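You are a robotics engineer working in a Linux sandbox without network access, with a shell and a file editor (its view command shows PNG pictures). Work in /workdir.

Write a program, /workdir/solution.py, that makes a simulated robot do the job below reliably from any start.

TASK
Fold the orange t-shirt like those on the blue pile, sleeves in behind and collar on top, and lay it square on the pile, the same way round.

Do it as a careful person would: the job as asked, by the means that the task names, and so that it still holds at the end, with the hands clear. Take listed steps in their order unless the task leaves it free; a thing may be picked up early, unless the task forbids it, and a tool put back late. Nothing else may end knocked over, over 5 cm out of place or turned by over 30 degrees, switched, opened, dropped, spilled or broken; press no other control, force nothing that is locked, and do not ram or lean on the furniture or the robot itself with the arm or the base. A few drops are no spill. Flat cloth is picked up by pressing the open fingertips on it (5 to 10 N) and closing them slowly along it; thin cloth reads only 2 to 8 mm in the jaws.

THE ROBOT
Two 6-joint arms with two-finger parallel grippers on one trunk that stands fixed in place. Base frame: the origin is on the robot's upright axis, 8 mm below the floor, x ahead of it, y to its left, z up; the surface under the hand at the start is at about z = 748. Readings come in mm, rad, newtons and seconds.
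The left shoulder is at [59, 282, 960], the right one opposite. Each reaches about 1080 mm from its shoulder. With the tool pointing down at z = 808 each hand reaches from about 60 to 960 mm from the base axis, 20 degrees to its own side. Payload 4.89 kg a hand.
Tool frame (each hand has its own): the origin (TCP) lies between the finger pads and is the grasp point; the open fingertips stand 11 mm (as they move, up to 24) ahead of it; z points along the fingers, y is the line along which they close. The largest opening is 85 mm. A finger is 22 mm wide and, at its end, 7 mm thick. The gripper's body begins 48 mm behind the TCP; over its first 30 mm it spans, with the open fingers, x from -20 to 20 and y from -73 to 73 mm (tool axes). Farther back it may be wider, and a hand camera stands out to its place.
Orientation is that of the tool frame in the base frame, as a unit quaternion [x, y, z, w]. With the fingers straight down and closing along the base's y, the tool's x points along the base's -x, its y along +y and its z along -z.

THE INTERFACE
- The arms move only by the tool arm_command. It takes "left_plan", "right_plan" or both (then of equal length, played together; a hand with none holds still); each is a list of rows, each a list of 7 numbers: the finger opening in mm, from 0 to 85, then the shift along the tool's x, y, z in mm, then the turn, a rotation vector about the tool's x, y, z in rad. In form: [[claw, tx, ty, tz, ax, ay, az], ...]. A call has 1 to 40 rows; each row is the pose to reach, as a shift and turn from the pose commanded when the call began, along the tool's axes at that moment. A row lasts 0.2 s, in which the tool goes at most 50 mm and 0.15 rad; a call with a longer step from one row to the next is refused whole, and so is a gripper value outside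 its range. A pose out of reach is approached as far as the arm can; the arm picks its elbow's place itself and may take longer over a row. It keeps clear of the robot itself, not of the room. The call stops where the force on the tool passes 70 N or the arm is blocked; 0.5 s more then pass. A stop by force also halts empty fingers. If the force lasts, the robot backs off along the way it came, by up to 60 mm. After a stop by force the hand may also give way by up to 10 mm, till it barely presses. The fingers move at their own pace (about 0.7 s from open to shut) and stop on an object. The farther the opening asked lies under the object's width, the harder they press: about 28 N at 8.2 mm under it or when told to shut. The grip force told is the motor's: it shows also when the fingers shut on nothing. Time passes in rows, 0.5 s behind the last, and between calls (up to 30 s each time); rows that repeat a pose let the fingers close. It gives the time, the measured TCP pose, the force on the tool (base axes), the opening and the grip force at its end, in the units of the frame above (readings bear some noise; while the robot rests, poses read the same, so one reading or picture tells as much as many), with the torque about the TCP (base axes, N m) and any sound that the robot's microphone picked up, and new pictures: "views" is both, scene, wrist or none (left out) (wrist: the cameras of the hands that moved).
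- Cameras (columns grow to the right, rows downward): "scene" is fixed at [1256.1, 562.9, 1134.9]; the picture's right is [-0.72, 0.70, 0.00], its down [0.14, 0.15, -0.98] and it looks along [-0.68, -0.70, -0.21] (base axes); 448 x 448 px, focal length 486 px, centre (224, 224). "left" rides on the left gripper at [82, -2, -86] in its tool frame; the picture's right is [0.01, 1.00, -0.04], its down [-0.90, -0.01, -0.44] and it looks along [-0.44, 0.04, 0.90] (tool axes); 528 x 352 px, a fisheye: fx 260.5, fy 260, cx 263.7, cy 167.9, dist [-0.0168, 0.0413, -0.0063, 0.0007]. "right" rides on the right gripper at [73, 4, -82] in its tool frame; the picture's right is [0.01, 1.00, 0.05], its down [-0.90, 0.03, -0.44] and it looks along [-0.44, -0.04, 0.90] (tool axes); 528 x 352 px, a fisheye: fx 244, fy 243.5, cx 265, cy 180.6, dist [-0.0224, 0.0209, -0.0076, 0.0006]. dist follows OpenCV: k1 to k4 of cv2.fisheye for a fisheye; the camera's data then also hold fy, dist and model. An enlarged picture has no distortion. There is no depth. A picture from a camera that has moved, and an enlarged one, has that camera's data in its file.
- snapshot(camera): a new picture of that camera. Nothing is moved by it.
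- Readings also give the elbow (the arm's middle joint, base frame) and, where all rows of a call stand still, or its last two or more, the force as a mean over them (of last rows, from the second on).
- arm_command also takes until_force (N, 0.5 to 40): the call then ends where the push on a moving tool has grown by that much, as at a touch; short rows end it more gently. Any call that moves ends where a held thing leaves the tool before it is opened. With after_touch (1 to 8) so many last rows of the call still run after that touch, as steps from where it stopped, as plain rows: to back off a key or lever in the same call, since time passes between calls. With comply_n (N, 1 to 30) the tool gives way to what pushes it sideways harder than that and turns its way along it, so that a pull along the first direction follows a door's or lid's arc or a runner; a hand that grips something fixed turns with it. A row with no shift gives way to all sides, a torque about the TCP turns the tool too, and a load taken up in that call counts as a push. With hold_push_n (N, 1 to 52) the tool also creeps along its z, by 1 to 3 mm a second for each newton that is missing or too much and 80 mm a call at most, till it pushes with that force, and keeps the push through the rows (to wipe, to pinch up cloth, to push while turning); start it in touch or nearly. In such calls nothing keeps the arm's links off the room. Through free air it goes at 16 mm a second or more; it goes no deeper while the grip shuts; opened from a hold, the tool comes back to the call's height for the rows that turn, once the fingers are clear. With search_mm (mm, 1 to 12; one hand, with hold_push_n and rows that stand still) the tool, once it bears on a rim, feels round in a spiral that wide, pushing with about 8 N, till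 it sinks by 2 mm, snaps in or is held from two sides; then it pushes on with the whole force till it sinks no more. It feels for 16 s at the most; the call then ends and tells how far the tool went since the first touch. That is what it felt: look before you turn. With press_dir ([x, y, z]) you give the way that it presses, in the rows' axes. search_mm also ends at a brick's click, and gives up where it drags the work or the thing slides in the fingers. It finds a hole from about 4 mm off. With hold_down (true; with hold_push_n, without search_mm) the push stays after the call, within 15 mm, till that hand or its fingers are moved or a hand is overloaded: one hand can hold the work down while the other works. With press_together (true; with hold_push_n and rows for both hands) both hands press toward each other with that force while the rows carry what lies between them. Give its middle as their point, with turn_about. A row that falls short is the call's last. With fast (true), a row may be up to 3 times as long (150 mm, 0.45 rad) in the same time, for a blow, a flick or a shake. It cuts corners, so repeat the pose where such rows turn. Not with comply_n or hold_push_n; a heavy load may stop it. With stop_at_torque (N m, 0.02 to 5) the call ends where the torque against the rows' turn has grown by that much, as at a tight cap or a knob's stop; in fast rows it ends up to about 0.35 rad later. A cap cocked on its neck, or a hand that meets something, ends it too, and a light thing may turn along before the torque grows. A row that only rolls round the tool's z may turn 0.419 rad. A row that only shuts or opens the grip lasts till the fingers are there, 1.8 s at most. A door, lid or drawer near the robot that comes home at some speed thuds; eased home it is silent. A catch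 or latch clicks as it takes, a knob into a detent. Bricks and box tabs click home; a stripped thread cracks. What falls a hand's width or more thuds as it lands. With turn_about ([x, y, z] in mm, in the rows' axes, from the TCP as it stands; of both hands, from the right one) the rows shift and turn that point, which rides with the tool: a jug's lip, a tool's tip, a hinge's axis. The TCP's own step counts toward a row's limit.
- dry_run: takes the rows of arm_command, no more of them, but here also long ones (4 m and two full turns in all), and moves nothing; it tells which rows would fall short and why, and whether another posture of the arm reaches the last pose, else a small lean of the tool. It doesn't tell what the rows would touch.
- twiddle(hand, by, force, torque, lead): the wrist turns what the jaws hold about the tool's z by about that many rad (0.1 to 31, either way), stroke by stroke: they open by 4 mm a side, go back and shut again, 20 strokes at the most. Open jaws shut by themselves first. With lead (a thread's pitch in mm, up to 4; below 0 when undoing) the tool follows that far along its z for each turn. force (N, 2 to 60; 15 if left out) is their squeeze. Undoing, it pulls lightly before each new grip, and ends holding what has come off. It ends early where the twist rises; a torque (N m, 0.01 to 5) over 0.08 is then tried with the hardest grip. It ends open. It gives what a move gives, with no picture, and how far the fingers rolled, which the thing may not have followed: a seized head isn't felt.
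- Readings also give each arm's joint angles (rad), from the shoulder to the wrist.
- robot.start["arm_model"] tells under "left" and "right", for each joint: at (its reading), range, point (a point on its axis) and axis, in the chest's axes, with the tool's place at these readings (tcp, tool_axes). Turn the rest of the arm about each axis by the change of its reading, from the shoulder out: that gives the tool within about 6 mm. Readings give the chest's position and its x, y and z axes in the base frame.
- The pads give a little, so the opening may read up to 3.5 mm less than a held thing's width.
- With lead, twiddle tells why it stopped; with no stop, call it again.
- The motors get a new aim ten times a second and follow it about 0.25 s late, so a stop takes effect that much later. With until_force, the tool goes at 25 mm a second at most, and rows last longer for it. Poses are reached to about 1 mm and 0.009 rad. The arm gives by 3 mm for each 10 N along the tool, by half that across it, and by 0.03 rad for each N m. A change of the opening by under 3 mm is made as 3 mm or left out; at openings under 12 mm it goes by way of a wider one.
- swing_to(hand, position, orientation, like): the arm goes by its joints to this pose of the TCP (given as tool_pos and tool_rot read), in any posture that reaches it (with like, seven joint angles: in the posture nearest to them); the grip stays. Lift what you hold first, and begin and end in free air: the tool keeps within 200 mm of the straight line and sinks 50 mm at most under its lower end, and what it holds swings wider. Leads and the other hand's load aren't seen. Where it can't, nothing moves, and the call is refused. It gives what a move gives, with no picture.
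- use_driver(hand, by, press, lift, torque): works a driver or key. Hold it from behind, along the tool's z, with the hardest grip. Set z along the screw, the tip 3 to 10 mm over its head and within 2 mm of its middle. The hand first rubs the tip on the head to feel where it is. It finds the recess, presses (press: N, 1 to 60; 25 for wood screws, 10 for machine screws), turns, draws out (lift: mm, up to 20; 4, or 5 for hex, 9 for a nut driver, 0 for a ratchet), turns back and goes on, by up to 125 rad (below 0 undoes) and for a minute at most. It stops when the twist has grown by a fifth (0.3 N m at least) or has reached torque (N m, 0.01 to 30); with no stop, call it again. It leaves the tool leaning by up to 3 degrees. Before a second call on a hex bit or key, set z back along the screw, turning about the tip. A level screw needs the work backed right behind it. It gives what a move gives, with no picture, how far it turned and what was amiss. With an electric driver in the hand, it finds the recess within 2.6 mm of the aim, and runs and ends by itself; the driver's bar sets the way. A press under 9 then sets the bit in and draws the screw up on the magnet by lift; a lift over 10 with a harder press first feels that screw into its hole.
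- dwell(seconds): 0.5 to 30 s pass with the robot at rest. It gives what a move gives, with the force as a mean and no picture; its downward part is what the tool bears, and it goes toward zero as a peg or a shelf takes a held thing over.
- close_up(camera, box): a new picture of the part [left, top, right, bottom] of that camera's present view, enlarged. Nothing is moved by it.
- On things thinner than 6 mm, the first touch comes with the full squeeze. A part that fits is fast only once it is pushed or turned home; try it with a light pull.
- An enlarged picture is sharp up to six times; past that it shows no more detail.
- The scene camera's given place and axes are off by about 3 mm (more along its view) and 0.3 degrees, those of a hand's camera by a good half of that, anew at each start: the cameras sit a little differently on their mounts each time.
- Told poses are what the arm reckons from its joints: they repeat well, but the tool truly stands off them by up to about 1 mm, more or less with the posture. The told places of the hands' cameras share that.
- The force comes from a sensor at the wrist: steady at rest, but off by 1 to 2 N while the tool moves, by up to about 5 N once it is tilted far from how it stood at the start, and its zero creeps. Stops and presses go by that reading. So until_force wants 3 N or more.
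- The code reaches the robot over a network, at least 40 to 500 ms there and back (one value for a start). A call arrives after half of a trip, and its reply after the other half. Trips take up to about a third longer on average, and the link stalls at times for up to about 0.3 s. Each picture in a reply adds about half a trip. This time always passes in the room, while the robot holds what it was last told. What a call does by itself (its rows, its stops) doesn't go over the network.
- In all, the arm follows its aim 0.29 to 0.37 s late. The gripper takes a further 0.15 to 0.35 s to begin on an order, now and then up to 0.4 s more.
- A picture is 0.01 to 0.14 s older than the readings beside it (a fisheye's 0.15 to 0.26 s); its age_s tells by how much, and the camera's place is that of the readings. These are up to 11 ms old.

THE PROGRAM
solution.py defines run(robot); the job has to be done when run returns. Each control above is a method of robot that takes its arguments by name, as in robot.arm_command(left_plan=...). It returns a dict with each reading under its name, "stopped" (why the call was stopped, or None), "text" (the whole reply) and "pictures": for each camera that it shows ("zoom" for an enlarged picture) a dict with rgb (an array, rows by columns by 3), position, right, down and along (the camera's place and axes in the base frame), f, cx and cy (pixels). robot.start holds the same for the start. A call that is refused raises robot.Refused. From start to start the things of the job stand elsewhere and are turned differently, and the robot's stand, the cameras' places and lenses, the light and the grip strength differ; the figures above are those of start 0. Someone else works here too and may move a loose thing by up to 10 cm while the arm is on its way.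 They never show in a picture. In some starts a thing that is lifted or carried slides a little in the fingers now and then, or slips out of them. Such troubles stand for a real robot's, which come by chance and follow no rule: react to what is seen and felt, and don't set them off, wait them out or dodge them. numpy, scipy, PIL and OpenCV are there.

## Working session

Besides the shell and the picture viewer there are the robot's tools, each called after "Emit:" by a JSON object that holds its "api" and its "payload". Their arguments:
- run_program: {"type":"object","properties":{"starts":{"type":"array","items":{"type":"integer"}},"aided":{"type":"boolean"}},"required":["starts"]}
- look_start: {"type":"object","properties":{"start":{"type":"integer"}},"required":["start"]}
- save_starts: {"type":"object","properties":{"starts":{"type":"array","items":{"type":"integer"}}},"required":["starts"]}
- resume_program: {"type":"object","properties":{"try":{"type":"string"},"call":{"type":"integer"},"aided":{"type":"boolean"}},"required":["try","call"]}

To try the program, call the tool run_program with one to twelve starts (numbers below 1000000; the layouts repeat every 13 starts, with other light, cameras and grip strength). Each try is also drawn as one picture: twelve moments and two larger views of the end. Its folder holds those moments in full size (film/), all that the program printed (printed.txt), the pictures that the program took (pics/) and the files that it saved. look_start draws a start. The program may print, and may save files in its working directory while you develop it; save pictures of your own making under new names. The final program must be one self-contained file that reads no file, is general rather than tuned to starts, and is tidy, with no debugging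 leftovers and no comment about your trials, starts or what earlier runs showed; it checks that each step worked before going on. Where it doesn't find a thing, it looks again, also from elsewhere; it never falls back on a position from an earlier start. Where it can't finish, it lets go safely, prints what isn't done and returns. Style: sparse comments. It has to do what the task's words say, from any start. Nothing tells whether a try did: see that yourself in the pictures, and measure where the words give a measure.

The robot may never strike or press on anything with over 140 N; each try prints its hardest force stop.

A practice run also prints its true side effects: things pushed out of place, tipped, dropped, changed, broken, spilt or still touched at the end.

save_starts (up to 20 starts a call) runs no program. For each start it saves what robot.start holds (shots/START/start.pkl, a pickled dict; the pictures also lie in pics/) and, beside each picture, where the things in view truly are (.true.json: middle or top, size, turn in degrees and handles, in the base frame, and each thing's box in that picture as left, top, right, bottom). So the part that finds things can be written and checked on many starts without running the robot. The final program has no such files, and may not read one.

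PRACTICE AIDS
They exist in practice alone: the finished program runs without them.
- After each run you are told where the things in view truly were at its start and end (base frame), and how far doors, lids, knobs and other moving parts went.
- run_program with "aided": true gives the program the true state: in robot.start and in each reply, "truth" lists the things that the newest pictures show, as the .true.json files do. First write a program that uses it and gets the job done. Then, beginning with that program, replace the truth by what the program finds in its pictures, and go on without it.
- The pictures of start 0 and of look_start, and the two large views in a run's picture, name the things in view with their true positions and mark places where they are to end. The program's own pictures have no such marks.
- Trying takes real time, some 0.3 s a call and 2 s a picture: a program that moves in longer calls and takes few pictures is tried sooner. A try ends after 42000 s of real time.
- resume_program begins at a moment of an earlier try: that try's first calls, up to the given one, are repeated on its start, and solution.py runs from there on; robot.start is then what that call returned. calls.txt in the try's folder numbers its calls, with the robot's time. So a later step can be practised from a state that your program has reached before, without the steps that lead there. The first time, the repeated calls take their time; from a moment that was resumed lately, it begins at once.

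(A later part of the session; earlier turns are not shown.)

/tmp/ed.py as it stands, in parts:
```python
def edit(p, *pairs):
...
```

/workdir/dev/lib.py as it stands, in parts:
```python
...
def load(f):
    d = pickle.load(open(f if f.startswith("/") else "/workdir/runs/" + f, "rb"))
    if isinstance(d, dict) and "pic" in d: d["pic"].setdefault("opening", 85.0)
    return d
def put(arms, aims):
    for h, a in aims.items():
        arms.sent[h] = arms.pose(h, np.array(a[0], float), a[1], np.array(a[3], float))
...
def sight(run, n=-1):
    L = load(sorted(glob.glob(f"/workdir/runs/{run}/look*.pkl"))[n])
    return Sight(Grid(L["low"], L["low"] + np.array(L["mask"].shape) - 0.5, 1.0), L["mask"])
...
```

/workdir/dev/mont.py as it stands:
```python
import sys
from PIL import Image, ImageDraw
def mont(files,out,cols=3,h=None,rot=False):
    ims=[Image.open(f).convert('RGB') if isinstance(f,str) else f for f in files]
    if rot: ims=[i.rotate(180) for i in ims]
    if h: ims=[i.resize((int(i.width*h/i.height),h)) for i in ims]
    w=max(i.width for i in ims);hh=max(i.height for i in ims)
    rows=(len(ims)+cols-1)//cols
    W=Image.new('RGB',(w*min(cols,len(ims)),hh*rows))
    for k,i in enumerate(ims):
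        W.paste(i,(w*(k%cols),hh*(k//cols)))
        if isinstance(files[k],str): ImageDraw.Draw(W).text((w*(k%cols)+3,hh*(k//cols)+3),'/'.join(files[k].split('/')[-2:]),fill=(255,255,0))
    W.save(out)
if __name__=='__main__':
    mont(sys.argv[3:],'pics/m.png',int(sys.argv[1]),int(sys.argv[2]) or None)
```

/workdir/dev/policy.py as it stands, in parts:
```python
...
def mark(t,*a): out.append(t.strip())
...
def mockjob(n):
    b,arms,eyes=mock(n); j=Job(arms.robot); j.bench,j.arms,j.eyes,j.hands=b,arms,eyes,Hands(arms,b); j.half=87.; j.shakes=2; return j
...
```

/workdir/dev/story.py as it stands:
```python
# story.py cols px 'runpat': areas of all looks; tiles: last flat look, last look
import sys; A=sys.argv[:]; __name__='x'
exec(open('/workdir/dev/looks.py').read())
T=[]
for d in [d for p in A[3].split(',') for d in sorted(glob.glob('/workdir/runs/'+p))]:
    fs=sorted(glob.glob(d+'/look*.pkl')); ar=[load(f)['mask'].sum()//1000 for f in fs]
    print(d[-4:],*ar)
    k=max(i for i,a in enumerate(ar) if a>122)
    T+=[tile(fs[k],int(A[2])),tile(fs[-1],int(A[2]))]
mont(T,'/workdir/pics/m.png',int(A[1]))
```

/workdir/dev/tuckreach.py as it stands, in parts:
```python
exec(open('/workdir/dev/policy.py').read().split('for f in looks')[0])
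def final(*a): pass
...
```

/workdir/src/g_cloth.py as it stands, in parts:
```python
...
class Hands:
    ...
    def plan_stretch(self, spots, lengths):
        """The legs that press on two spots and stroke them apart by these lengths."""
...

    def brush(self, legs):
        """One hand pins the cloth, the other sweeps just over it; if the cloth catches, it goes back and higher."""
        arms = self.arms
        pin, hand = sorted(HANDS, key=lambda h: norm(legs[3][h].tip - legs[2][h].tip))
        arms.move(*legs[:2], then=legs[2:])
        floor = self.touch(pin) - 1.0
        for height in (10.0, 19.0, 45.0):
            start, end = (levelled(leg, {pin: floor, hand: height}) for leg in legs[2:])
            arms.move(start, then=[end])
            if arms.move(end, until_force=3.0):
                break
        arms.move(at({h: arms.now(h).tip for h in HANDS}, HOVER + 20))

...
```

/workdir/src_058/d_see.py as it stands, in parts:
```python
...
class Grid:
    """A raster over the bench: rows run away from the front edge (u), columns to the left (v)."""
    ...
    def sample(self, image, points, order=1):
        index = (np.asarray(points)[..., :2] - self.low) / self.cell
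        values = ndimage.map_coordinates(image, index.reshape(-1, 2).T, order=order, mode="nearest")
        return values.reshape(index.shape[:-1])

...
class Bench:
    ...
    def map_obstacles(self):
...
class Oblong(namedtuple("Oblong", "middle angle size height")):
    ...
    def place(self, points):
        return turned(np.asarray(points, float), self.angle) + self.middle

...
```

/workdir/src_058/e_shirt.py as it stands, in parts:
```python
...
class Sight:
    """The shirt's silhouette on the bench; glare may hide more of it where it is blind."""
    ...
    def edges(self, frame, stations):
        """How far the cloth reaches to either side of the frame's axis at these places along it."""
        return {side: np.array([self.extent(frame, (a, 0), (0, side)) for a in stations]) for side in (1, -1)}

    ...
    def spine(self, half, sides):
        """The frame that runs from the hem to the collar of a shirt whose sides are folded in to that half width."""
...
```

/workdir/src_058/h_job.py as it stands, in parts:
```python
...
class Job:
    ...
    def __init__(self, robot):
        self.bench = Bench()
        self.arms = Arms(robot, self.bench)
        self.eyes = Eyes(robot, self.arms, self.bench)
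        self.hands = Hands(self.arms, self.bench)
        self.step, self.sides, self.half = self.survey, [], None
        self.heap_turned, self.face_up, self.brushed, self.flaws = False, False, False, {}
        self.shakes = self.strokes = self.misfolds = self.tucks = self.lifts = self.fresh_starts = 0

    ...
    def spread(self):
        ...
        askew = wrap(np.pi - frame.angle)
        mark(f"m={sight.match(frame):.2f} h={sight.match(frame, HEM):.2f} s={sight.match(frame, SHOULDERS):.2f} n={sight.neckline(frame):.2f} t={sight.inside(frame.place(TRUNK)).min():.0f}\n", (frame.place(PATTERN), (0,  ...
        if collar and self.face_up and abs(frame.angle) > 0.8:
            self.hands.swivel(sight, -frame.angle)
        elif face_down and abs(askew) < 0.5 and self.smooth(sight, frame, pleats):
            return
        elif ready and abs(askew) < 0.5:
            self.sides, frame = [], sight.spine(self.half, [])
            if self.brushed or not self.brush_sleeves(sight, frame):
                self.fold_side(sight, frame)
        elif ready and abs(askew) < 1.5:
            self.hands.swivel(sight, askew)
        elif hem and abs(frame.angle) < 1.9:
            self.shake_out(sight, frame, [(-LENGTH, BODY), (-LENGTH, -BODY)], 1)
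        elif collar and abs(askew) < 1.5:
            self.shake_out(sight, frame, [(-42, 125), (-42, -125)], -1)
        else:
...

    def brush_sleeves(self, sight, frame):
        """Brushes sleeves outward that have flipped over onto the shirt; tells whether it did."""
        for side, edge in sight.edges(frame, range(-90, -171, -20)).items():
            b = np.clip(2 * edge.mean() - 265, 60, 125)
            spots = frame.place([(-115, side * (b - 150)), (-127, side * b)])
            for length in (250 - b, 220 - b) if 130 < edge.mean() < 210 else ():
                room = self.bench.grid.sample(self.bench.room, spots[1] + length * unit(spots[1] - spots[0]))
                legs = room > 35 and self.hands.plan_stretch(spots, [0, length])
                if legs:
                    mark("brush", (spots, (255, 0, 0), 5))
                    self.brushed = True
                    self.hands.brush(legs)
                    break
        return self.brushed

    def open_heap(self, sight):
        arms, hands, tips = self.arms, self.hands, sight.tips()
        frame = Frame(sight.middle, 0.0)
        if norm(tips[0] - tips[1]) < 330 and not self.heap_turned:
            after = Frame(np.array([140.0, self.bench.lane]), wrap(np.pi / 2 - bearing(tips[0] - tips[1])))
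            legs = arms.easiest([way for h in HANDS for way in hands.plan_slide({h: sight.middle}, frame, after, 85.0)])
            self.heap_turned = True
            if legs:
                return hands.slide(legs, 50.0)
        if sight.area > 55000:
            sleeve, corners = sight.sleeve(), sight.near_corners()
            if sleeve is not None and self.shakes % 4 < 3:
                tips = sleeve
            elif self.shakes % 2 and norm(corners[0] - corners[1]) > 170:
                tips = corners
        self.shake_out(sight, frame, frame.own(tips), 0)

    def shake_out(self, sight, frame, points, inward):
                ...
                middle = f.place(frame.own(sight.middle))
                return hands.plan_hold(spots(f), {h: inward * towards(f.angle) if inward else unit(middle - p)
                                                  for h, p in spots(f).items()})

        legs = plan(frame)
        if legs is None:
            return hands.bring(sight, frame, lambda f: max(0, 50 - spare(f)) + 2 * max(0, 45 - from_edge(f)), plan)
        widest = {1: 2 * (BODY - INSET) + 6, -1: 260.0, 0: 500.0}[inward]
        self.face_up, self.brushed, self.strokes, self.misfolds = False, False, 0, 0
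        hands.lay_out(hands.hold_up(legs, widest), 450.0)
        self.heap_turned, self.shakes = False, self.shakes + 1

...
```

View /workdir/pics/m.png

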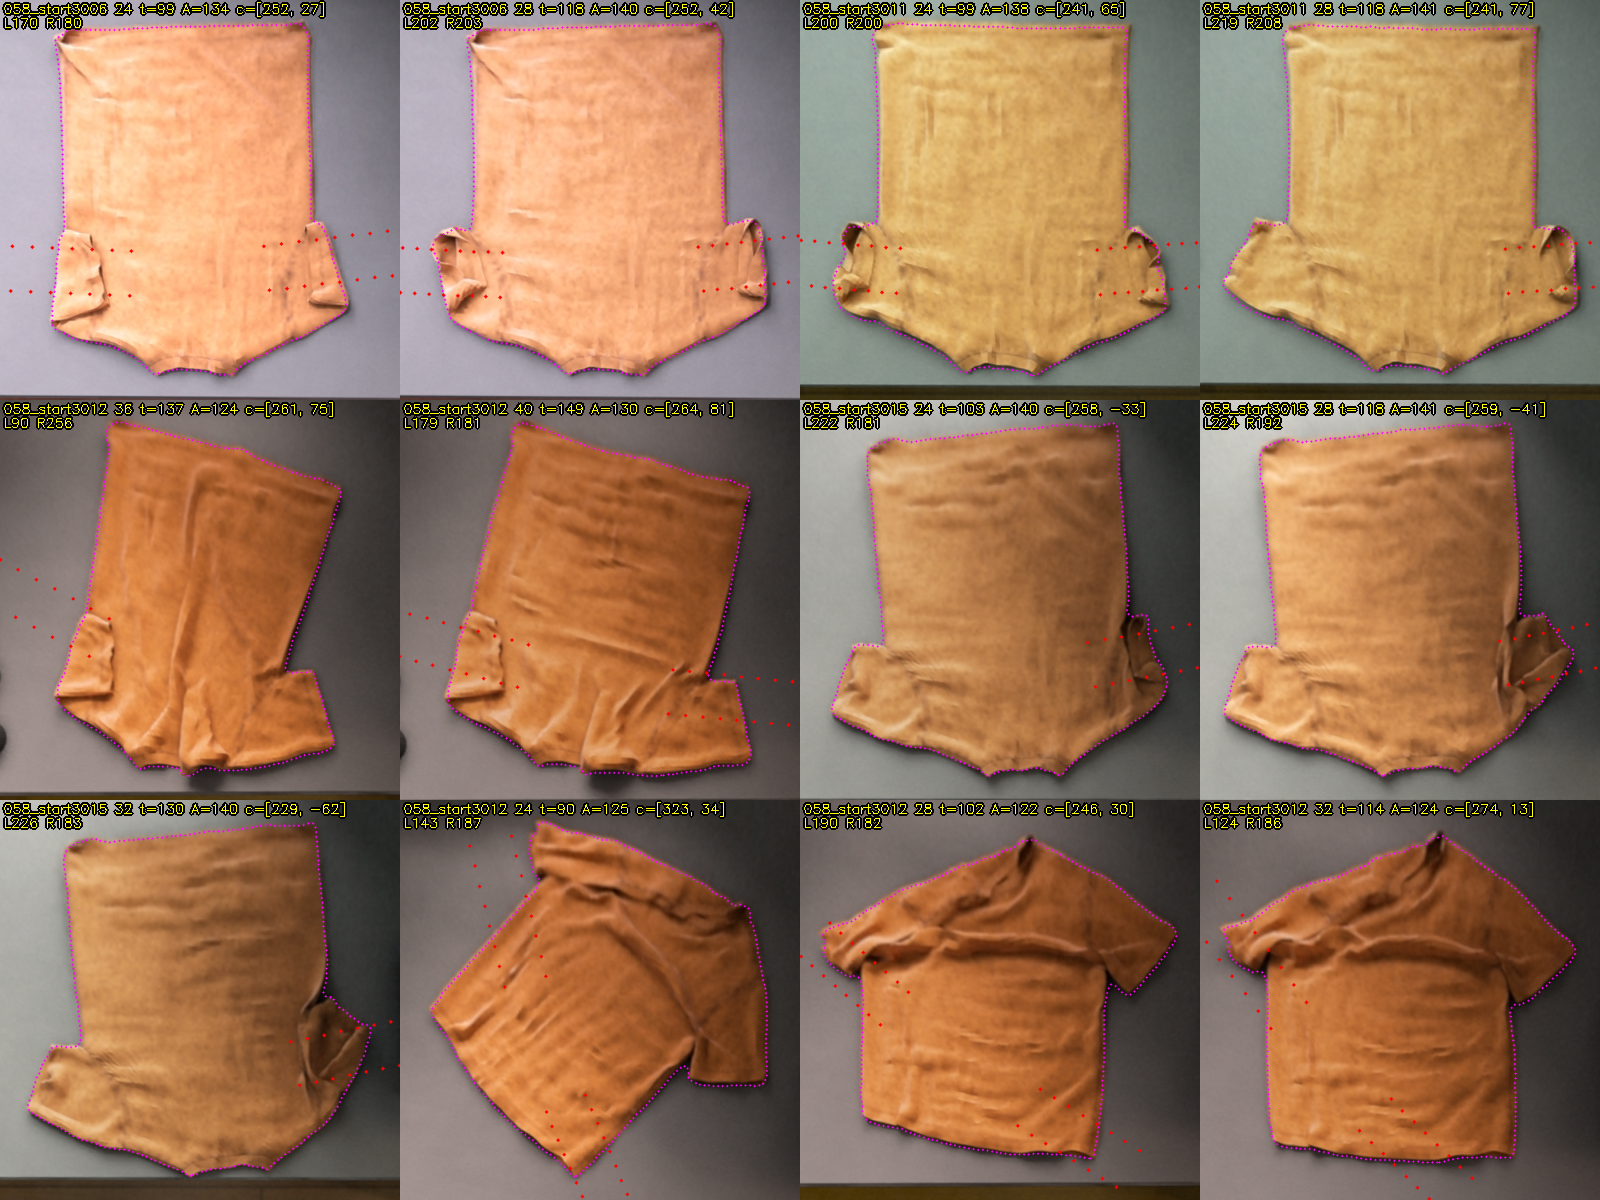

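```bash
cd /workdir/dev; python3 - <<'E'
from ed import edit
edit('g_cloth.py',
('def brush(self, legs):','def brush(self, legs, lowest):'),
('(10.0, 19.0, 45.0)','(lowest, lowest + 9, 45.0)'))
edit('h_job.py',
('self.heap_turned, self.face_up, self.brushed, self.flaws = False, False, False, {}','self.heap_turned, self.face_up, self.brushed, self.flaws = False, False, [], {}'),
('self.face_up, self.brushed, self.strokes, self.misfolds = False, False, 0, 0','self.face_up, self.brushed, self.strokes, self.misfolds = False, [], 0, 0'),
('if self.brushed or not self.brush_sleeves(sight, frame):','if not self.brush_sleeves(sight, frame):'),
(('    def brush_sleeves','    def open_heap'),'''    def brush_sleeves(self, sight, frame):
        """Brushes sleeves outward that are curled or have flipped onto the shirt; tells whether it did."""
        before = len(self.brushed)
        for side, edge in sight.edges(frame, range(-90, -171, -20)).items():
            if self.brushed.count(side) > 1 or not 130 < edge.mean() < 212:
                continue
            start = np.clip(2 * edge.mean() - 265, 60, 135)
            for end, gap in itertools.product((255, 220), (150, 190)):
                spots = frame.place([(-115, side * (start - gap)), (-127, side * start)])
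                room = self.bench.grid.sample(self.bench.room, frame.place([-137, side * end]))
                legs = room > 35 and self.hands.plan_stretch(spots, [0, end - start])
                if legs:
                    mark("brush", (spots, (255, 0, 0), 5))
                    self.brushed.append(side)
                    self.hands.brush(legs, 10.0 if self.brushed.count(side) == 1 else 6.5)
                    break
        return len(self.brushed) > before

'''))
E
cd ..; cat > /tmp/b.py <<'E'
import sys,os; sys.argv=['','none']
exec(open('/workdir/dev/policy.py').read())
for r,n in ((3012,40),(3012,44),(3006,28),(3011,28),(3015,28)):
    L=load(f'058_start{r}/look{n:03d}.pkl'); s=Sight(Grid(L["low"], L["low"] + np.array(L["mask"].shape) - 0.5, 1.0), L["mask"])
    j=mockjob(r%13); j.bench.clutter=L['clutter']; j.bench.map_obstacles(); put(j.arms,j.eyes.posts); f=s.spine(91,[]); res=[]
    for k in range(3): put(j.arms,j.eyes.posts); res.append(j.brush_sleeves(s,f))
    print(r,n,res,j.brushed,[round(float(j.bench.grid.sample(j.bench.room,f.place([-137,b])))) for b in (-255,255)],{k:round(v.mean()) for k,v in s.edges(f,range(-90,-171,-20)).items()})
E
python3 /tmp/b.py
```

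```text
3012 40 [True, True, False] [1, -1, 1, -1] [18, 89] {1: 181, -1: 179}
3012 44 [True, True, False] [1, -1, 1, -1] [19, 89] {1: 181, -1: 179}
3006 28 [True, True, False] [1, -1, 1, -1] [36, 35] {1: 203, -1: 202}
3011 28 [True, True, False] [1, 1] [25, 41] {1: 208, -1: 219}
3015 28 [False, False, False] [] [61, -3] {1: 192, -1: 224}
```

```bash
cd /workdir/dev; python3 - <<'E'
from ed import edit
edit('h_job.py',
('(255, 220), (150, 190)','(255, 238, 220), (150, 190)'),
('''frame.place([-137, side * end]))
                legs = room > 35 and''','''frame.place([(-109, side * end), (-165, side * end)]))
                legs = room.min() > 22 and'''))
E
cd ..; python3 /tmp/b.py && N="[5,11]" python3 dev/ideal.py | cut -c1-150; ./fin.sh; python3 dev/unused.py; rm -rf src_059; cp -r src src_059; cp solution.py final_059.py.txt
```

```text
3012 40 [True, True, False] [1, -1, 1, -1] [18, 89] {1: 181, -1: 179}
3012 44 [True, True, False] [1, -1, 1, -1] [19, 89] {1: 181, -1: 179}
3006 28 [True, True, False] [1, -1, 1, -1] [36, 35] {1: 203, -1: 202}
3011 28 [True, True, False] [1, 1] [25, 41] {1: 208, -1: 219}
3015 28 [True, True, False] [1, 1] [61, -3] {1: 192, -1: 224}
5 -34.0 side 2h[25. 66.]0 side pat half 168 pat stack [ 0. -0.][ 0. -0.] pat 11
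11 50.0 side side pat half 168 pat stack [-0. -0.][0.  0.2] pat 10
1721 solution.py
once: [] []
unused defs: ['run'] set()
```

Emit:
{"api": "run_program", "payload": {"starts": [4007,4012]}}

```text
start 4007: the program ran to its end; ended at 421 s after 157 calls; force stops 0; side effects: none; picture: runs/059_start4007/film.png
truly, at the start (base frame, mm): orange t-shirt middle [759.0, 43.0, 773.0], its own corners (two of the hem, then the upper outer ends) [[778.0, 43.0, 748.0], [728.0, 87.0, 748.0], [695.0, 114.0, 752.0], [845.0, -5.0, 748.0]], the middle of its top edge [722.0, 152.0, 748.0], 24% lying open; folded blue t-shirt middle [845.0, -293.0, 778.0], turned -78.0 degrees; folded blue t-shirt middle [857.0, -299.0, 757.0], turned -81.0 degrees; shade ring middle [565.0, 413.0, 756.0], turned 20.0 degrees; shade ring middle [687.0, 388.0, 756.0], turned -22.0 degrees
truly, at the end (base frame, mm): orange t-shirt middle [838.0, -294.0, 800.0], its own corners (two of the hem, then the upper outer ends) [[915.0, -269.0, 799.0], [911.0, -329.0, 791.0], [859.0, -258.0, 798.0], [859.0, -300.0, 798.0]], the middle of its top edge [933.0, -276.0, 790.0], 27% lying open; shade ring middle [565.0, 413.0, 756.0], turned 20.0 degrees; enamel shade middle [648.0, 552.0, 760.0], turned 16.0 degrees; shade ring middle [687.0, 388.0, 756.0], turned -22.0 degrees
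Done: the folded shirt lies square on the pile.

start 4012: the program ran to its end; ended at 467 s after 157 calls; force stops 0; side effects: none; picture: runs/059_start4012/film.png
truly, at the start (base frame, mm): orange t-shirt middle [782.0, -23.0, 759.0], its own corners (two of the hem, then the upper outer ends) [[798.0, -33.0, 734.0], [774.0, 30.0, 735.0], [758.0, 69.0, 739.0], [835.0, -106.0, 734.0]], the middle of its top edge [800.0, 90.0, 735.0], 24% lying open; shade ring middle [708.0, 350.0, 742.0], turned -30.0 degrees; shade ring middle [622.0, 357.0, 742.0], turned 18.0 degrees; shade ring middle [804.0, 399.0, 742.0], turned -23.0 degrees; enamel shade middle [617.0, 502.0, 746.0], turned 47.0 degrees; light bar middle [780.0, 670.0, 772.0], turned -74.0 degrees
truly, at the end (base frame, mm): orange t-shirt middle [859.0, -334.0, 787.0], its own corners (two of the hem, then the upper outer ends) [[921.0, -312.0, 784.0], [935.0, -368.0, 785.0], [894.0, -291.0, 785.0], [914.0, -366.0, 787.0]], the middle of its top edge [975.0, -318.0, 777.0], 28% lying open; enamel shade middle [617.0, 502.0, 746.0], turned 47.0 degrees; shade ring middle [622.0, 357.0, 742.0], turned 18.0 degrees
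Done: the folded shirt lies square on the pile.
```

```bash
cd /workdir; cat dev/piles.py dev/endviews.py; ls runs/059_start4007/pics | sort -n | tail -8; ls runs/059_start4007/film
```

```text
# piles.py RUNPAT : each look at the shirt on the pile, measured against the pile as seen before
exec(open('/workdir/dev/lib.py').read())
T=[]; PX=int(sys.argv[2]) if len(sys.argv)>2 else 215
for d in [d for p in sys.argv[1].split(',') for d in sorted(glob.glob('/workdir/runs/'+p))]:
    b,_=setup(d.split('/')[-1]); fs=sorted(glob.glob(d+'/p[0-9]*.pkl'))
    for k,f in enumerate(fs):
        if '_z' in f or k<6: continue
        p=load(f)['pic']; t=b.local(p['tcp'])
        if not 380<t[2]<460: continue
        g=Grid(b.pile.middle-260,b.pile.middle+260,1.0); rgb,seen=b.from_above(p,g,b.pile.height-5)
        if blur(warmth(rgb),9)[260,260]<0:
            b.pile=fit_oblong(g.outline(patch(-blur(warmth(rgb),1),seen&(g.points[...,0]>0),1.0,0.5)),b.pile.height); continue
        s=Eyes.silhouette(g,[b.from_above(p,g,b.pile.height+18)]); o=b.pile.own(s.outline); ob=s.oblong(b.pile.angle); I=lambda x:np.round(x).astype(int).tolist()
        print(d.split('start')[1],k+1,'pile',I(b.pile.size),'size',I(ob.size),'far/left',I(o.max(0)-b.pile.size/2),'near/right',I(-o.min(0)-b.pile.size/2),'turn',I(np.degrees(wrap(ob.angle-b.pile.angle))),{a:I(v) for a,v in s.flaws(b.pile).items()})
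        g=Grid(b.pile.middle-150,b.pile.middle+150,1.0); im=b.from_above(p,g,b.pile.height+18)[0]; im*=min(2,200/np.percentile(im[...,0],90))
        T.append(draw(im,g,[(b.pile.place(b.pile.size/2*[(1,1),(1,-1),(-1,1),(-1,-1)]),(0,255,255),3)],f"{d.split('start')[1]}/{k+1}",PX))
mont(T,'/workdir/pics/m.png',min(7,len(T)))
import sys,glob
from PIL import Image, ImageDraw
sys.path.insert(0,'/workdir/dev')
from mont import mont
ims=[]
for pat in sys.argv[2:]:
  for f in sorted(glob.glob('/workdir/runs/'+pat+'/film.png')):
    i=Image.open(f).convert('RGB').crop((120,600,1260,1000))
    ImageDraw.Draw(i).text((3,2),f[14:-9],fill=(255,255,0)); ims.append(i)
mont(ims,'/workdir/pics/m.png',int(sys.argv[1]))
171_zoom.json
171_zoom.png
172_zoom.json
172_zoom.png
188_right.json
188_right.png
191_right.json
191_right.png
00_0s.png
01_18s.png
02_49s.png
03_70s.png
04_89s.png
05_117s.png
06_147s.png
07_192s.png
08_233s.png
09_278s.png
10_354s.png
11_421s.png
```

```bash
cd /workdir; python3 dev/take.py '059_*' && python3 dev/piles.py '058_start3009,059_*' 380 && cp pics/m.png pics/a.png && python3 dev/endviews.py 1 '059_*' && python3 - <<'E'
from PIL import Image
a,b=Image.open('/workdir/pics/a.png'),Image.open('/workdir/pics/m.png'); W=Image.new('RGB',(max(a.width,b.width),a.height+b.height)); W.paste(a,(0,0)); W.paste(b,(0,a.height)); W.save('/workdir/pics/m.png')
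E
```

```text
3009 52 pile [219, 184] size [229, 196] far/left [6, 8] near/right [6, 4] turn 2 {}
4007 48 pile [219, 184] size [212, 195] far/left [-1, 5] near/right [-7, 7] turn -1 {}
4012 48 pile [218, 185] size [227, 195] far/left [7, 6] near/right [2, 9] turn -2 {}
```

View /workdir/pics/m.png

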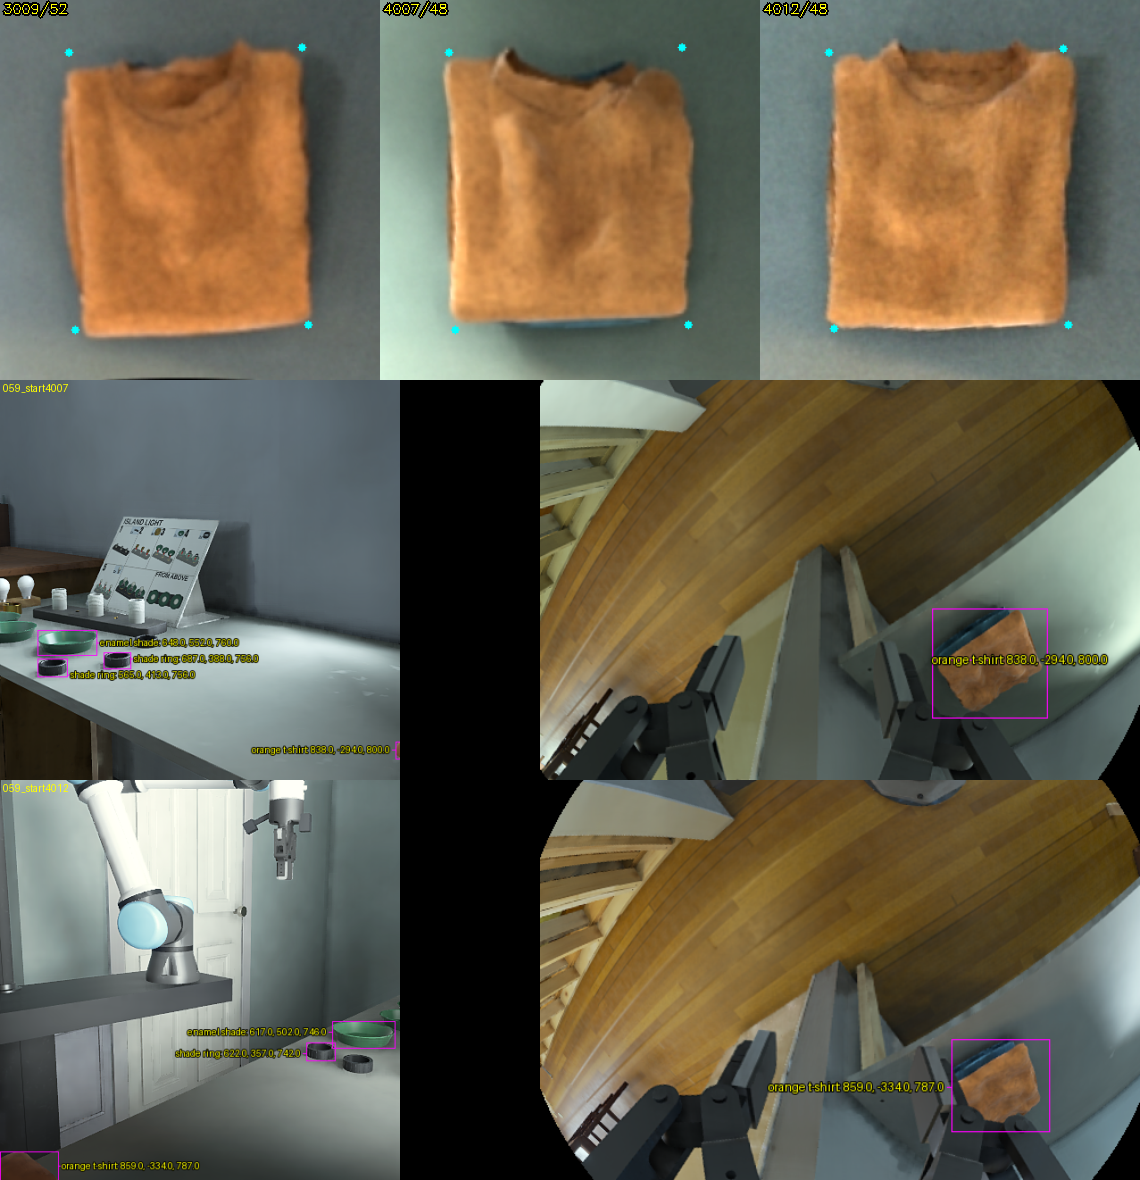

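```bash
cd /workdir; ls runs | tail -3; diff solution.py final_059.py.txt && echo same
```

```text
058_start3015
059_start4007
059_start4012
same
```

Emit:
{"api": "run_program", "payload": {"starts": [4004,4005,4006,4008,4009,4010,4011,4013,4014,4015,4016]}}

```text
start 4004: the program ran to its end; ended at 575 s after 214 calls; force stops 0; side effects: none; picture: runs/060_start4004/film.png
truly, at the start (base frame, mm): orange t-shirt middle [906.0, -282.0, 774.0], its own corners (two of the hem, then the upper outer ends) [[920.0, -295.0, 749.0], [911.0, -229.0, 749.0], [904.0, -187.0, 753.0], [938.0, -375.0, 749.0]], the middle of its top edge [950.0, -176.0, 749.0], 24% lying open; shade ring middle [767.0, 145.0, 757.0], turned 34.0 degrees; enamel shade middle [840.0, 265.0, 761.0], turned -52.0 degrees; shade ring middle [874.0, 114.0, 757.0], turned -17.0 degrees; enamel shade middle [890.0, 436.0, 761.0], turned -10.0 degrees; shade ring middle [999.0, 124.0, 757.0], turned -46.0 degrees; folded blue t-shirt middle [751.0, -605.0, 779.0], turned -101.0 degrees
truly, at the end (base frame, mm): orange t-shirt middle [740.0, -601.0, 802.0], its own corners (two of the hem, then the upper outer ends) [[825.0, -573.0, 797.0], [813.0, -651.0, 797.0], [743.0, -657.0, 799.0], [748.0, -507.0, 802.0]], the middle of its top edge [850.0, -635.0, 800.0], 28% lying open
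Done: the folded shirt lies square on the pile.

start 4005: the program ran to its end; ended at 553 s after 200 calls; force stops 0; side effects: none; picture: runs/060_start4005/film.png
truly, at the start (base frame, mm): orange t-shirt middle [824.0, -247.0, 760.0], its own corners (two of the hem, then the upper outer ends) [[830.0, -265.0, 736.0], [852.0, -202.0, 736.0], [864.0, -162.0, 740.0], [811.0, -345.0, 736.0]], the middle of its top edge [910.0, -172.0, 736.0], 24% lying open; folded blue t-shirt middle [591.0, -539.0, 766.0], turned -130.0 degrees; folded blue t-shirt middle [594.0, -552.0, 745.0], turned -133.0 degrees
truly, at the end (base frame, mm): orange t-shirt middle [584.0, -547.0, 789.0], its own corners (two of the hem, then the upper outer ends) [[651.0, -582.0, 789.0], [621.0, -608.0, 785.0], [659.0, -550.0, 793.0], [553.0, -624.0, 792.0]], the middle of its top edge [662.0, -640.0, 773.0], 26% lying open; folded blue t-shirt middle [591.0, -539.0, 766.0], turned -130.0 degrees; folded blue t-shirt middle [594.0, -552.0, 745.0], turned -133.0 degrees
Done: the folded shirt lies square on the pile.

start 4006: the program ran to its end; ended at 1397 s after 486 calls; force stops 0; side effects: none; picture: runs/060_start4006/film.png
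truly, at the start (base frame, mm): orange t-shirt middle [771.0, 229.0, 768.0], its own corners (two of the hem, then the upper outer ends) [[789.0, 233.0, 744.0], [730.0, 263.0, 744.0], [692.0, 282.0, 748.0], [866.0, 203.0, 743.0]], the middle of its top edge [708.0, 326.0, 744.0], 24% lying open; shade ring middle [575.0, 554.0, 751.0], turned 86.0 degrees; shade ring middle [449.0, 487.0, 751.0], turned 21.0 degrees; shade ring middle [629.0, 621.0, 751.0], turned 16.0 degrees; enamel shade middle [468.0, 665.0, 756.0], turned 78.0 degrees; enamel shade middle [348.0, 791.0, 756.0], turned -4.0 degrees
truly, at the end (base frame, mm): orange t-shirt middle [942.0, -57.0, 796.0], its own corners (two of the hem, then the upper outer ends) [[992.0, 7.0, 799.0], [1017.0, -38.0, 795.0], [952.0, -26.0, 798.0], [886.0, -5.0, 796.0]], the middle of its top edge [1029.0, -2.0, 787.0], 26% lying open; shade ring middle [449.0, 487.0, 751.0], turned 21.0 degrees; shade ring middle [575.0, 554.0, 751.0], turned 86.0 degrees; enamel shade middle [468.0, 665.0, 756.0], turned 78.0 degrees; shade ring middle [629.0, 621.0, 751.0], turned 16.0 degrees
The fold is not neat enough; opening the shirt again.
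Setback: the right hand holds no cloth
Done: the folded shirt lies square on the pile.

start 4008: the program ran to its end; ended at 617 s after 201 calls; force stops 0; side effects: none; picture: runs/060_start4008/film.png
truly, at the start (base frame, mm): orange t-shirt middle [850.0, -173.0, 771.0], its own corners (two of the hem, then the upper outer ends) [[869.0, -177.0, 747.0], [829.0, -124.0, 747.0], [803.0, -90.0, 751.0], [924.0, -239.0, 746.0]], the middle of its top edge [838.0, -58.0, 747.0], 24% lying open; shade ring middle [703.0, 231.0, 754.0], turned 40.0 degrees; shade ring middle [776.0, 200.0, 754.0], turned -41.0 degrees; folded blue t-shirt middle [742.0, -498.0, 777.0], turned -95.0 degrees; folded blue t-shirt middle [752.0, -506.0, 755.0], turned -97.0 degrees; enamel shade middle [780.0, 347.0, 758.0], turned 40.0 degrees
truly, at the end (base frame, mm): orange t-shirt middle [730.0, -498.0, 799.0], its own corners (two of the hem, then the upper outer ends) [[809.0, -489.0, 796.0], [798.0, -530.0, 789.0], [761.0, -472.0, 804.0], [737.0, -534.0, 796.0]], the middle of its top edge [829.0, -513.0, 789.0], 27% lying open
Done: the folded shirt lies square on the pile.

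start 4009: the program ran to its end; ended at 496 s after 169 calls; force stops 0; side effects: none; picture: runs/060_start4009/film.png
truly, at the start (base frame, mm): orange t-shirt middle [846.0, -219.0, 767.0], its own corners (two of the hem, then the upper outer ends) [[856.0, -235.0, 742.0], [865.0, -169.0, 743.0], [870.0, -127.0, 747.0], [853.0, -317.0, 742.0]], the middle of its top edge [917.0, -128.0, 743.0], 24% lying open; folded blue t-shirt middle [679.0, -598.0, 772.0], turned -103.0 degrees; folded blue t-shirt middle [688.0, -608.0, 751.0], turned -106.0 degrees
truly, at the end (base frame, mm): orange t-shirt middle [671.0, -605.0, 795.0], its own corners (two of the hem, then the upper outer ends) [[752.0, -597.0, 791.0], [742.0, -641.0, 791.0], [718.0, -571.0, 796.0], [669.0, -670.0, 798.0]], the middle of its top edge [782.0, -657.0, 799.0], 26% lying open; folded blue t-shirt middle [679.0, -598.0, 772.0], turned -103.0 degrees
Not quite done: the folded shirt lies on the pile, but its collar is off the middle.

start 4010: the program ran to its end; ended at 446 s after 168 calls; force stops 0; side effects: none; picture: runs/060_start4010/film.png
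truly, at the start (base frame, mm): orange t-shirt middle [749.0, 13.0, 767.0], its own corners (two of the hem, then the upper outer ends) [[763.0, 0.0, 743.0], [752.0, 66.0, 743.0], [744.0, 107.0, 747.0], [785.0, -79.0, 742.0]], the middle of its top edge [789.0, 120.0, 743.0], 24% lying open; folded blue t-shirt middle [714.0, -375.0, 773.0], turned -98.0 degrees; folded blue t-shirt middle [724.0, -384.0, 751.0], turned -100.0 degrees
truly, at the end (base frame, mm): orange t-shirt middle [700.0, -374.0, 795.0], its own corners (two of the hem, then the upper outer ends) [[793.0, -327.0, 790.0], [774.0, -402.0, 794.0], [722.0, -339.0, 794.0], [682.0, -392.0, 790.0]], the middle of its top edge [797.0, -394.0, 785.0], 26% lying open; folded blue t-shirt middle [714.0, -375.0, 773.0], turned -98.0 degrees
Done: the folded shirt lies square on the pile.

start 4011: the program ran to its end; ended at 428 s after 168 calls; force stops 0; side effects: none; picture: runs/060_start4011/film.png
truly, at the start (base frame, mm): orange t-shirt middle [786.0, 75.0, 775.0], its own corners (two of the hem, then the upper outer ends) [[804.0, 70.0, 750.0], [767.0, 125.0, 750.0], [742.0, 159.0, 754.0], [857.0, 6.0, 750.0]], the middle of its top edge [778.0, 190.0, 750.0], 24% lying open; shade ring middle [641.0, 442.0, 758.0], turned -38.0 degrees; shade ring middle [721.0, 385.0, 758.0], turned 4.0 degrees; shade ring middle [827.0, 419.0, 758.0], turned 1.0 degrees; enamel shade middle [697.0, 543.0, 762.0], turned 50.0 degrees; folded blue t-shirt middle [834.0, -314.0, 780.0], turned -82.0 degrees; folded blue t-shirt middle [845.0, -321.0, 759.0], turned -85.0 degrees
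truly, at the end (base frame, mm): orange t-shirt middle [827.0, -321.0, 802.0], its own corners (two of the hem, then the upper outer ends) [[902.0, -301.0, 799.0], [897.0, -353.0, 800.0], [849.0, -257.0, 801.0], [874.0, -375.0, 804.0]], the middle of its top edge [948.0, -301.0, 793.0], 27% lying open; shade ring middle [641.0, 442.0, 758.0], turned -38.0 degrees; enamel shade middle [697.0, 543.0, 762.0], turned 50.0 degrees
Done: the folded shirt lies square on the pile.

start 4013: the program ran to its end; ended at 552 s after 209 calls; force stops 0; side effects: none; picture: runs/060_start4013/film.png
truly, at the start (base frame, mm): orange t-shirt middle [767.0, 367.0, 761.0], its own corners (two of the hem, then the upper outer ends) [[786.0, 367.0, 736.0], [734.0, 408.0, 736.0], [700.0, 434.0, 740.0], [856.0, 323.0, 736.0]], the middle of its top edge [725.0, 474.0, 736.0], 24% lying open; shade ring middle [439.0, 594.0, 744.0], turned -26.0 degrees; shade ring middle [506.0, 643.0, 744.0], turned 59.0 degrees; enamel shade middle [376.0, 749.0, 748.0], turned 24.0 degrees; shade ring middle [564.0, 694.0, 744.0], turned 1.0 degrees
truly, at the end (base frame, mm): orange t-shirt middle [885.0, 38.0, 789.0], its own corners (two of the hem, then the upper outer ends) [[943.0, 114.0, 789.0], [957.0, 53.0, 786.0], [889.0, 86.0, 790.0], [871.0, 51.0, 783.0]], the middle of its top edge [966.0, 113.0, 778.0], 26% lying open; shade ring middle [439.0, 594.0, 744.0], turned -26.0 degrees; shade ring middle [506.0, 643.0, 744.0], turned 59.0 degrees; shade ring middle [564.0, 694.0, 744.0], turned 1.0 degrees; enamel shade middle [376.0, 749.0, 748.0], turned 24.0 degrees
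Done: the folded shirt lies square on the pile.

start 4014: the program ran to its end; ended at 502 s after 188 calls; force stops 0; side effects: none; picture: runs/060_start4014/film.png
truly, at the start (base frame, mm): orange t-shirt middle [835.0, -235.0, 774.0], its own corners (two of the hem, then the upper outer ends) [[853.0, -242.0, 750.0], [819.0, -184.0, 750.0], [797.0, -148.0, 754.0], [902.0, -308.0, 749.0]], the middle of its top edge [834.0, -120.0, 750.0], 24% lying open; folded blue t-shirt middle [763.0, -537.0, 780.0], turned -100.0 degrees; shade ring middle [776.0, 228.0, 757.0], turned -3.0 degrees; folded blue t-shirt middle [772.0, -547.0, 758.0], turned -103.0 degrees; shade ring middle [865.0, 158.0, 757.0], turned -7.0 degrees
truly, at the end (base frame, mm): orange t-shirt middle [754.0, -536.0, 802.0], its own corners (two of the hem, then the upper outer ends) [[837.0, -529.0, 800.0], [823.0, -574.0, 799.0], [803.0, -498.0, 803.0], [768.0, -566.0, 799.0]], the middle of its top edge [868.0, -564.0, 792.0], 27% lying open
Done: the folded shirt lies square on the pile.

start 4015: the program ran to its end; ended at 2606 s after 951 calls; force stops 0; side effects: none; picture: runs/060_start4015/film.png
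truly, at the start (base frame, mm): orange t-shirt middle [828.0, -228.0, 756.0], its own corners (two of the hem, then the upper outer ends) [[847.0, -231.0, 731.0], [801.0, -182.0, 732.0], [772.0, -152.0, 736.0], [909.0, -286.0, 731.0]], the middle of its top edge [802.0, -116.0, 732.0], 24% lying open; shade ring middle [672.0, 166.0, 739.0], turned 30.0 degrees; shade ring middle [749.0, 166.0, 739.0], turned 0.0 degrees; enamel shade middle [738.0, 314.0, 743.0], turned -4.0 degrees; shade ring middle [878.0, 218.0, 739.0], turned -39.0 degrees; folded blue t-shirt middle [739.0, -555.0, 761.0], turned -92.0 degrees; folded blue t-shirt middle [750.0, -563.0, 740.0], turned -95.0 degrees; enamel shade middle [695.0, 473.0, 743.0], turned -17.0 degrees
truly, at the end (base frame, mm): orange t-shirt middle [736.0, -560.0, 784.0], its own corners (two of the hem, then the upper outer ends) [[816.0, -506.0, 786.0], [807.0, -580.0, 779.0], [780.0, -512.0, 797.0], [734.0, -533.0, 780.0]], the middle of its top edge [837.0, -575.0, 773.0], 26% lying open; enamel shade middle [695.0, 473.0, 743.0], turned -17.0 degrees
The fold is not neat enough; opening the shirt again.
The fold is not neat enough; opening the shirt again.
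The fold is not neat enough; opening the shirt again.
Not quite done: the folded shirt lies on the pile, but a sleeve hangs out.

start 4016: the program ran to its end; ended at 495 s after 189 calls; force stops 0; side effects: none; picture: runs/060_start4016/film.png
truly, at the start (base frame, mm): orange t-shirt middle [913.0, -241.0, 761.0], its own corners (two of the hem, then the upper outer ends) [[928.0, -253.0, 737.0], [914.0, -187.0, 737.0], [905.0, -146.0, 741.0], [951.0, -332.0, 736.0]], the middle of its top edge [950.0, -132.0, 737.0], 24% lying open; shade ring middle [720.0, 101.0, 744.0], turned -57.0 degrees; folded blue t-shirt middle [744.0, -615.0, 767.0], turned -99.0 degrees; folded blue t-shirt middle [754.0, -624.0, 745.0], turned -101.0 degrees; shade ring middle [838.0, 65.0, 744.0], turned -21.0 degrees
truly, at the end (base frame, mm): orange t-shirt middle [732.0, -616.0, 789.0], its own corners (two of the hem, then the upper outer ends) [[812.0, -614.0, 782.0], [805.0, -682.0, 782.0], [742.0, -656.0, 784.0], [751.0, -641.0, 792.0]], the middle of its top edge [847.0, -644.0, 779.0], 26% lying open
Done: the folded shirt lies square on the pile.
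```

```bash
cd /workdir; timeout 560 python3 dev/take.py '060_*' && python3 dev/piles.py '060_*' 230
```

```text
4004 69 pile [220, 185] size [226, 196] far/left [5, 11] near/right [2, 2] turn -3 {}
4005 56 pile [218, 183] size [226, 189] far/left [21, 8] near/right [1, 16] turn -11 {}
4005 58 pile [218, 183] size [226, 189] far/left [21, -3] near/right [1, 16] turn -10 {'something sticks out': 1}
4005 60 pile [218, 183] size [226, 173] far/left [21, -4] near/right [2, 18] turn -10 {}
4006 52 pile [218, 181] size [210, 205] far/left [-5, 16] near/right [-3, 8] turn -1 {}
4006 54 pile [218, 181] size [212, 202] far/left [-4, 5] near/right [-2, 14] turn 1 {}
4006 140 pile [219, 181] size [215, 189] far/left [-7, 10] near/right [5, -3] turn 2 {}
4008 65 pile [218, 184] size [218, 198] far/left [-1, 5] near/right [0, 9] turn 0 {}
4009 48 pile [217, 183] size [226, 187] far/left [5, -4] near/right [2, 17] turn -5 {}
4009 50 pile [217, 183] size [228, 180] far/left [9, -3] near/right [2, 7] turn -4 {}
4010 52 pile [218, 182] size [211, 201] far/left [-7, 11] near/right [-1, 7] turn 2 {}
4011 52 pile [219, 185] size [233, 180] far/left [13, -6] near/right [0, 0] turn 0 {}
4013 65 pile [219, 180] size [229, 180] far/left [1, 0] near/right [9, 2] turn 2 {}
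4014 61 pile [218, 185] size [230, 185] far/left [4, 0] near/right [6, 2] turn -2 {}
4015 48 pile [216, 183] size [215, 204] far/left [5, 19] near/right [-4, 2] turn -1 {}
4015 50 pile [216, 183] size [215, 199] far/left [8, 8] near/right [-4, 7] turn -3 {}
4015 136 pile [217, 180] size [222, 212] far/left [6, 31] near/right [3, 2] turn -3 {'it is too large': 8}
4015 138 pile [217, 180] size [223, 202] far/left [8, 12] near/right [3, 9] turn -3 {}
4015 204 pile [216, 180] size [217, 214] far/left [6, 28] near/right [-5, 8] turn -1 {'it is too large': 10, 'something sticks out': 4}
4015 206 pile [216, 180] size [217, 208] far/left [7, 14] near/right [-6, 15] turn -1 {'it is too large': 3}
4015 208 pile [216, 180] size [219, 207] far/left [8, 8] near/right [-5, 20] turn 0 {'it is too large': 3}
4015 274 pile [216, 187] size [223, 187] far/left [11, 8] near/right [-3, -6] turn 2 {}
4016 60 pile [217, 182] size [229, 183] far/left [10, 2] near/right [5, 4] turn -3 {}
```

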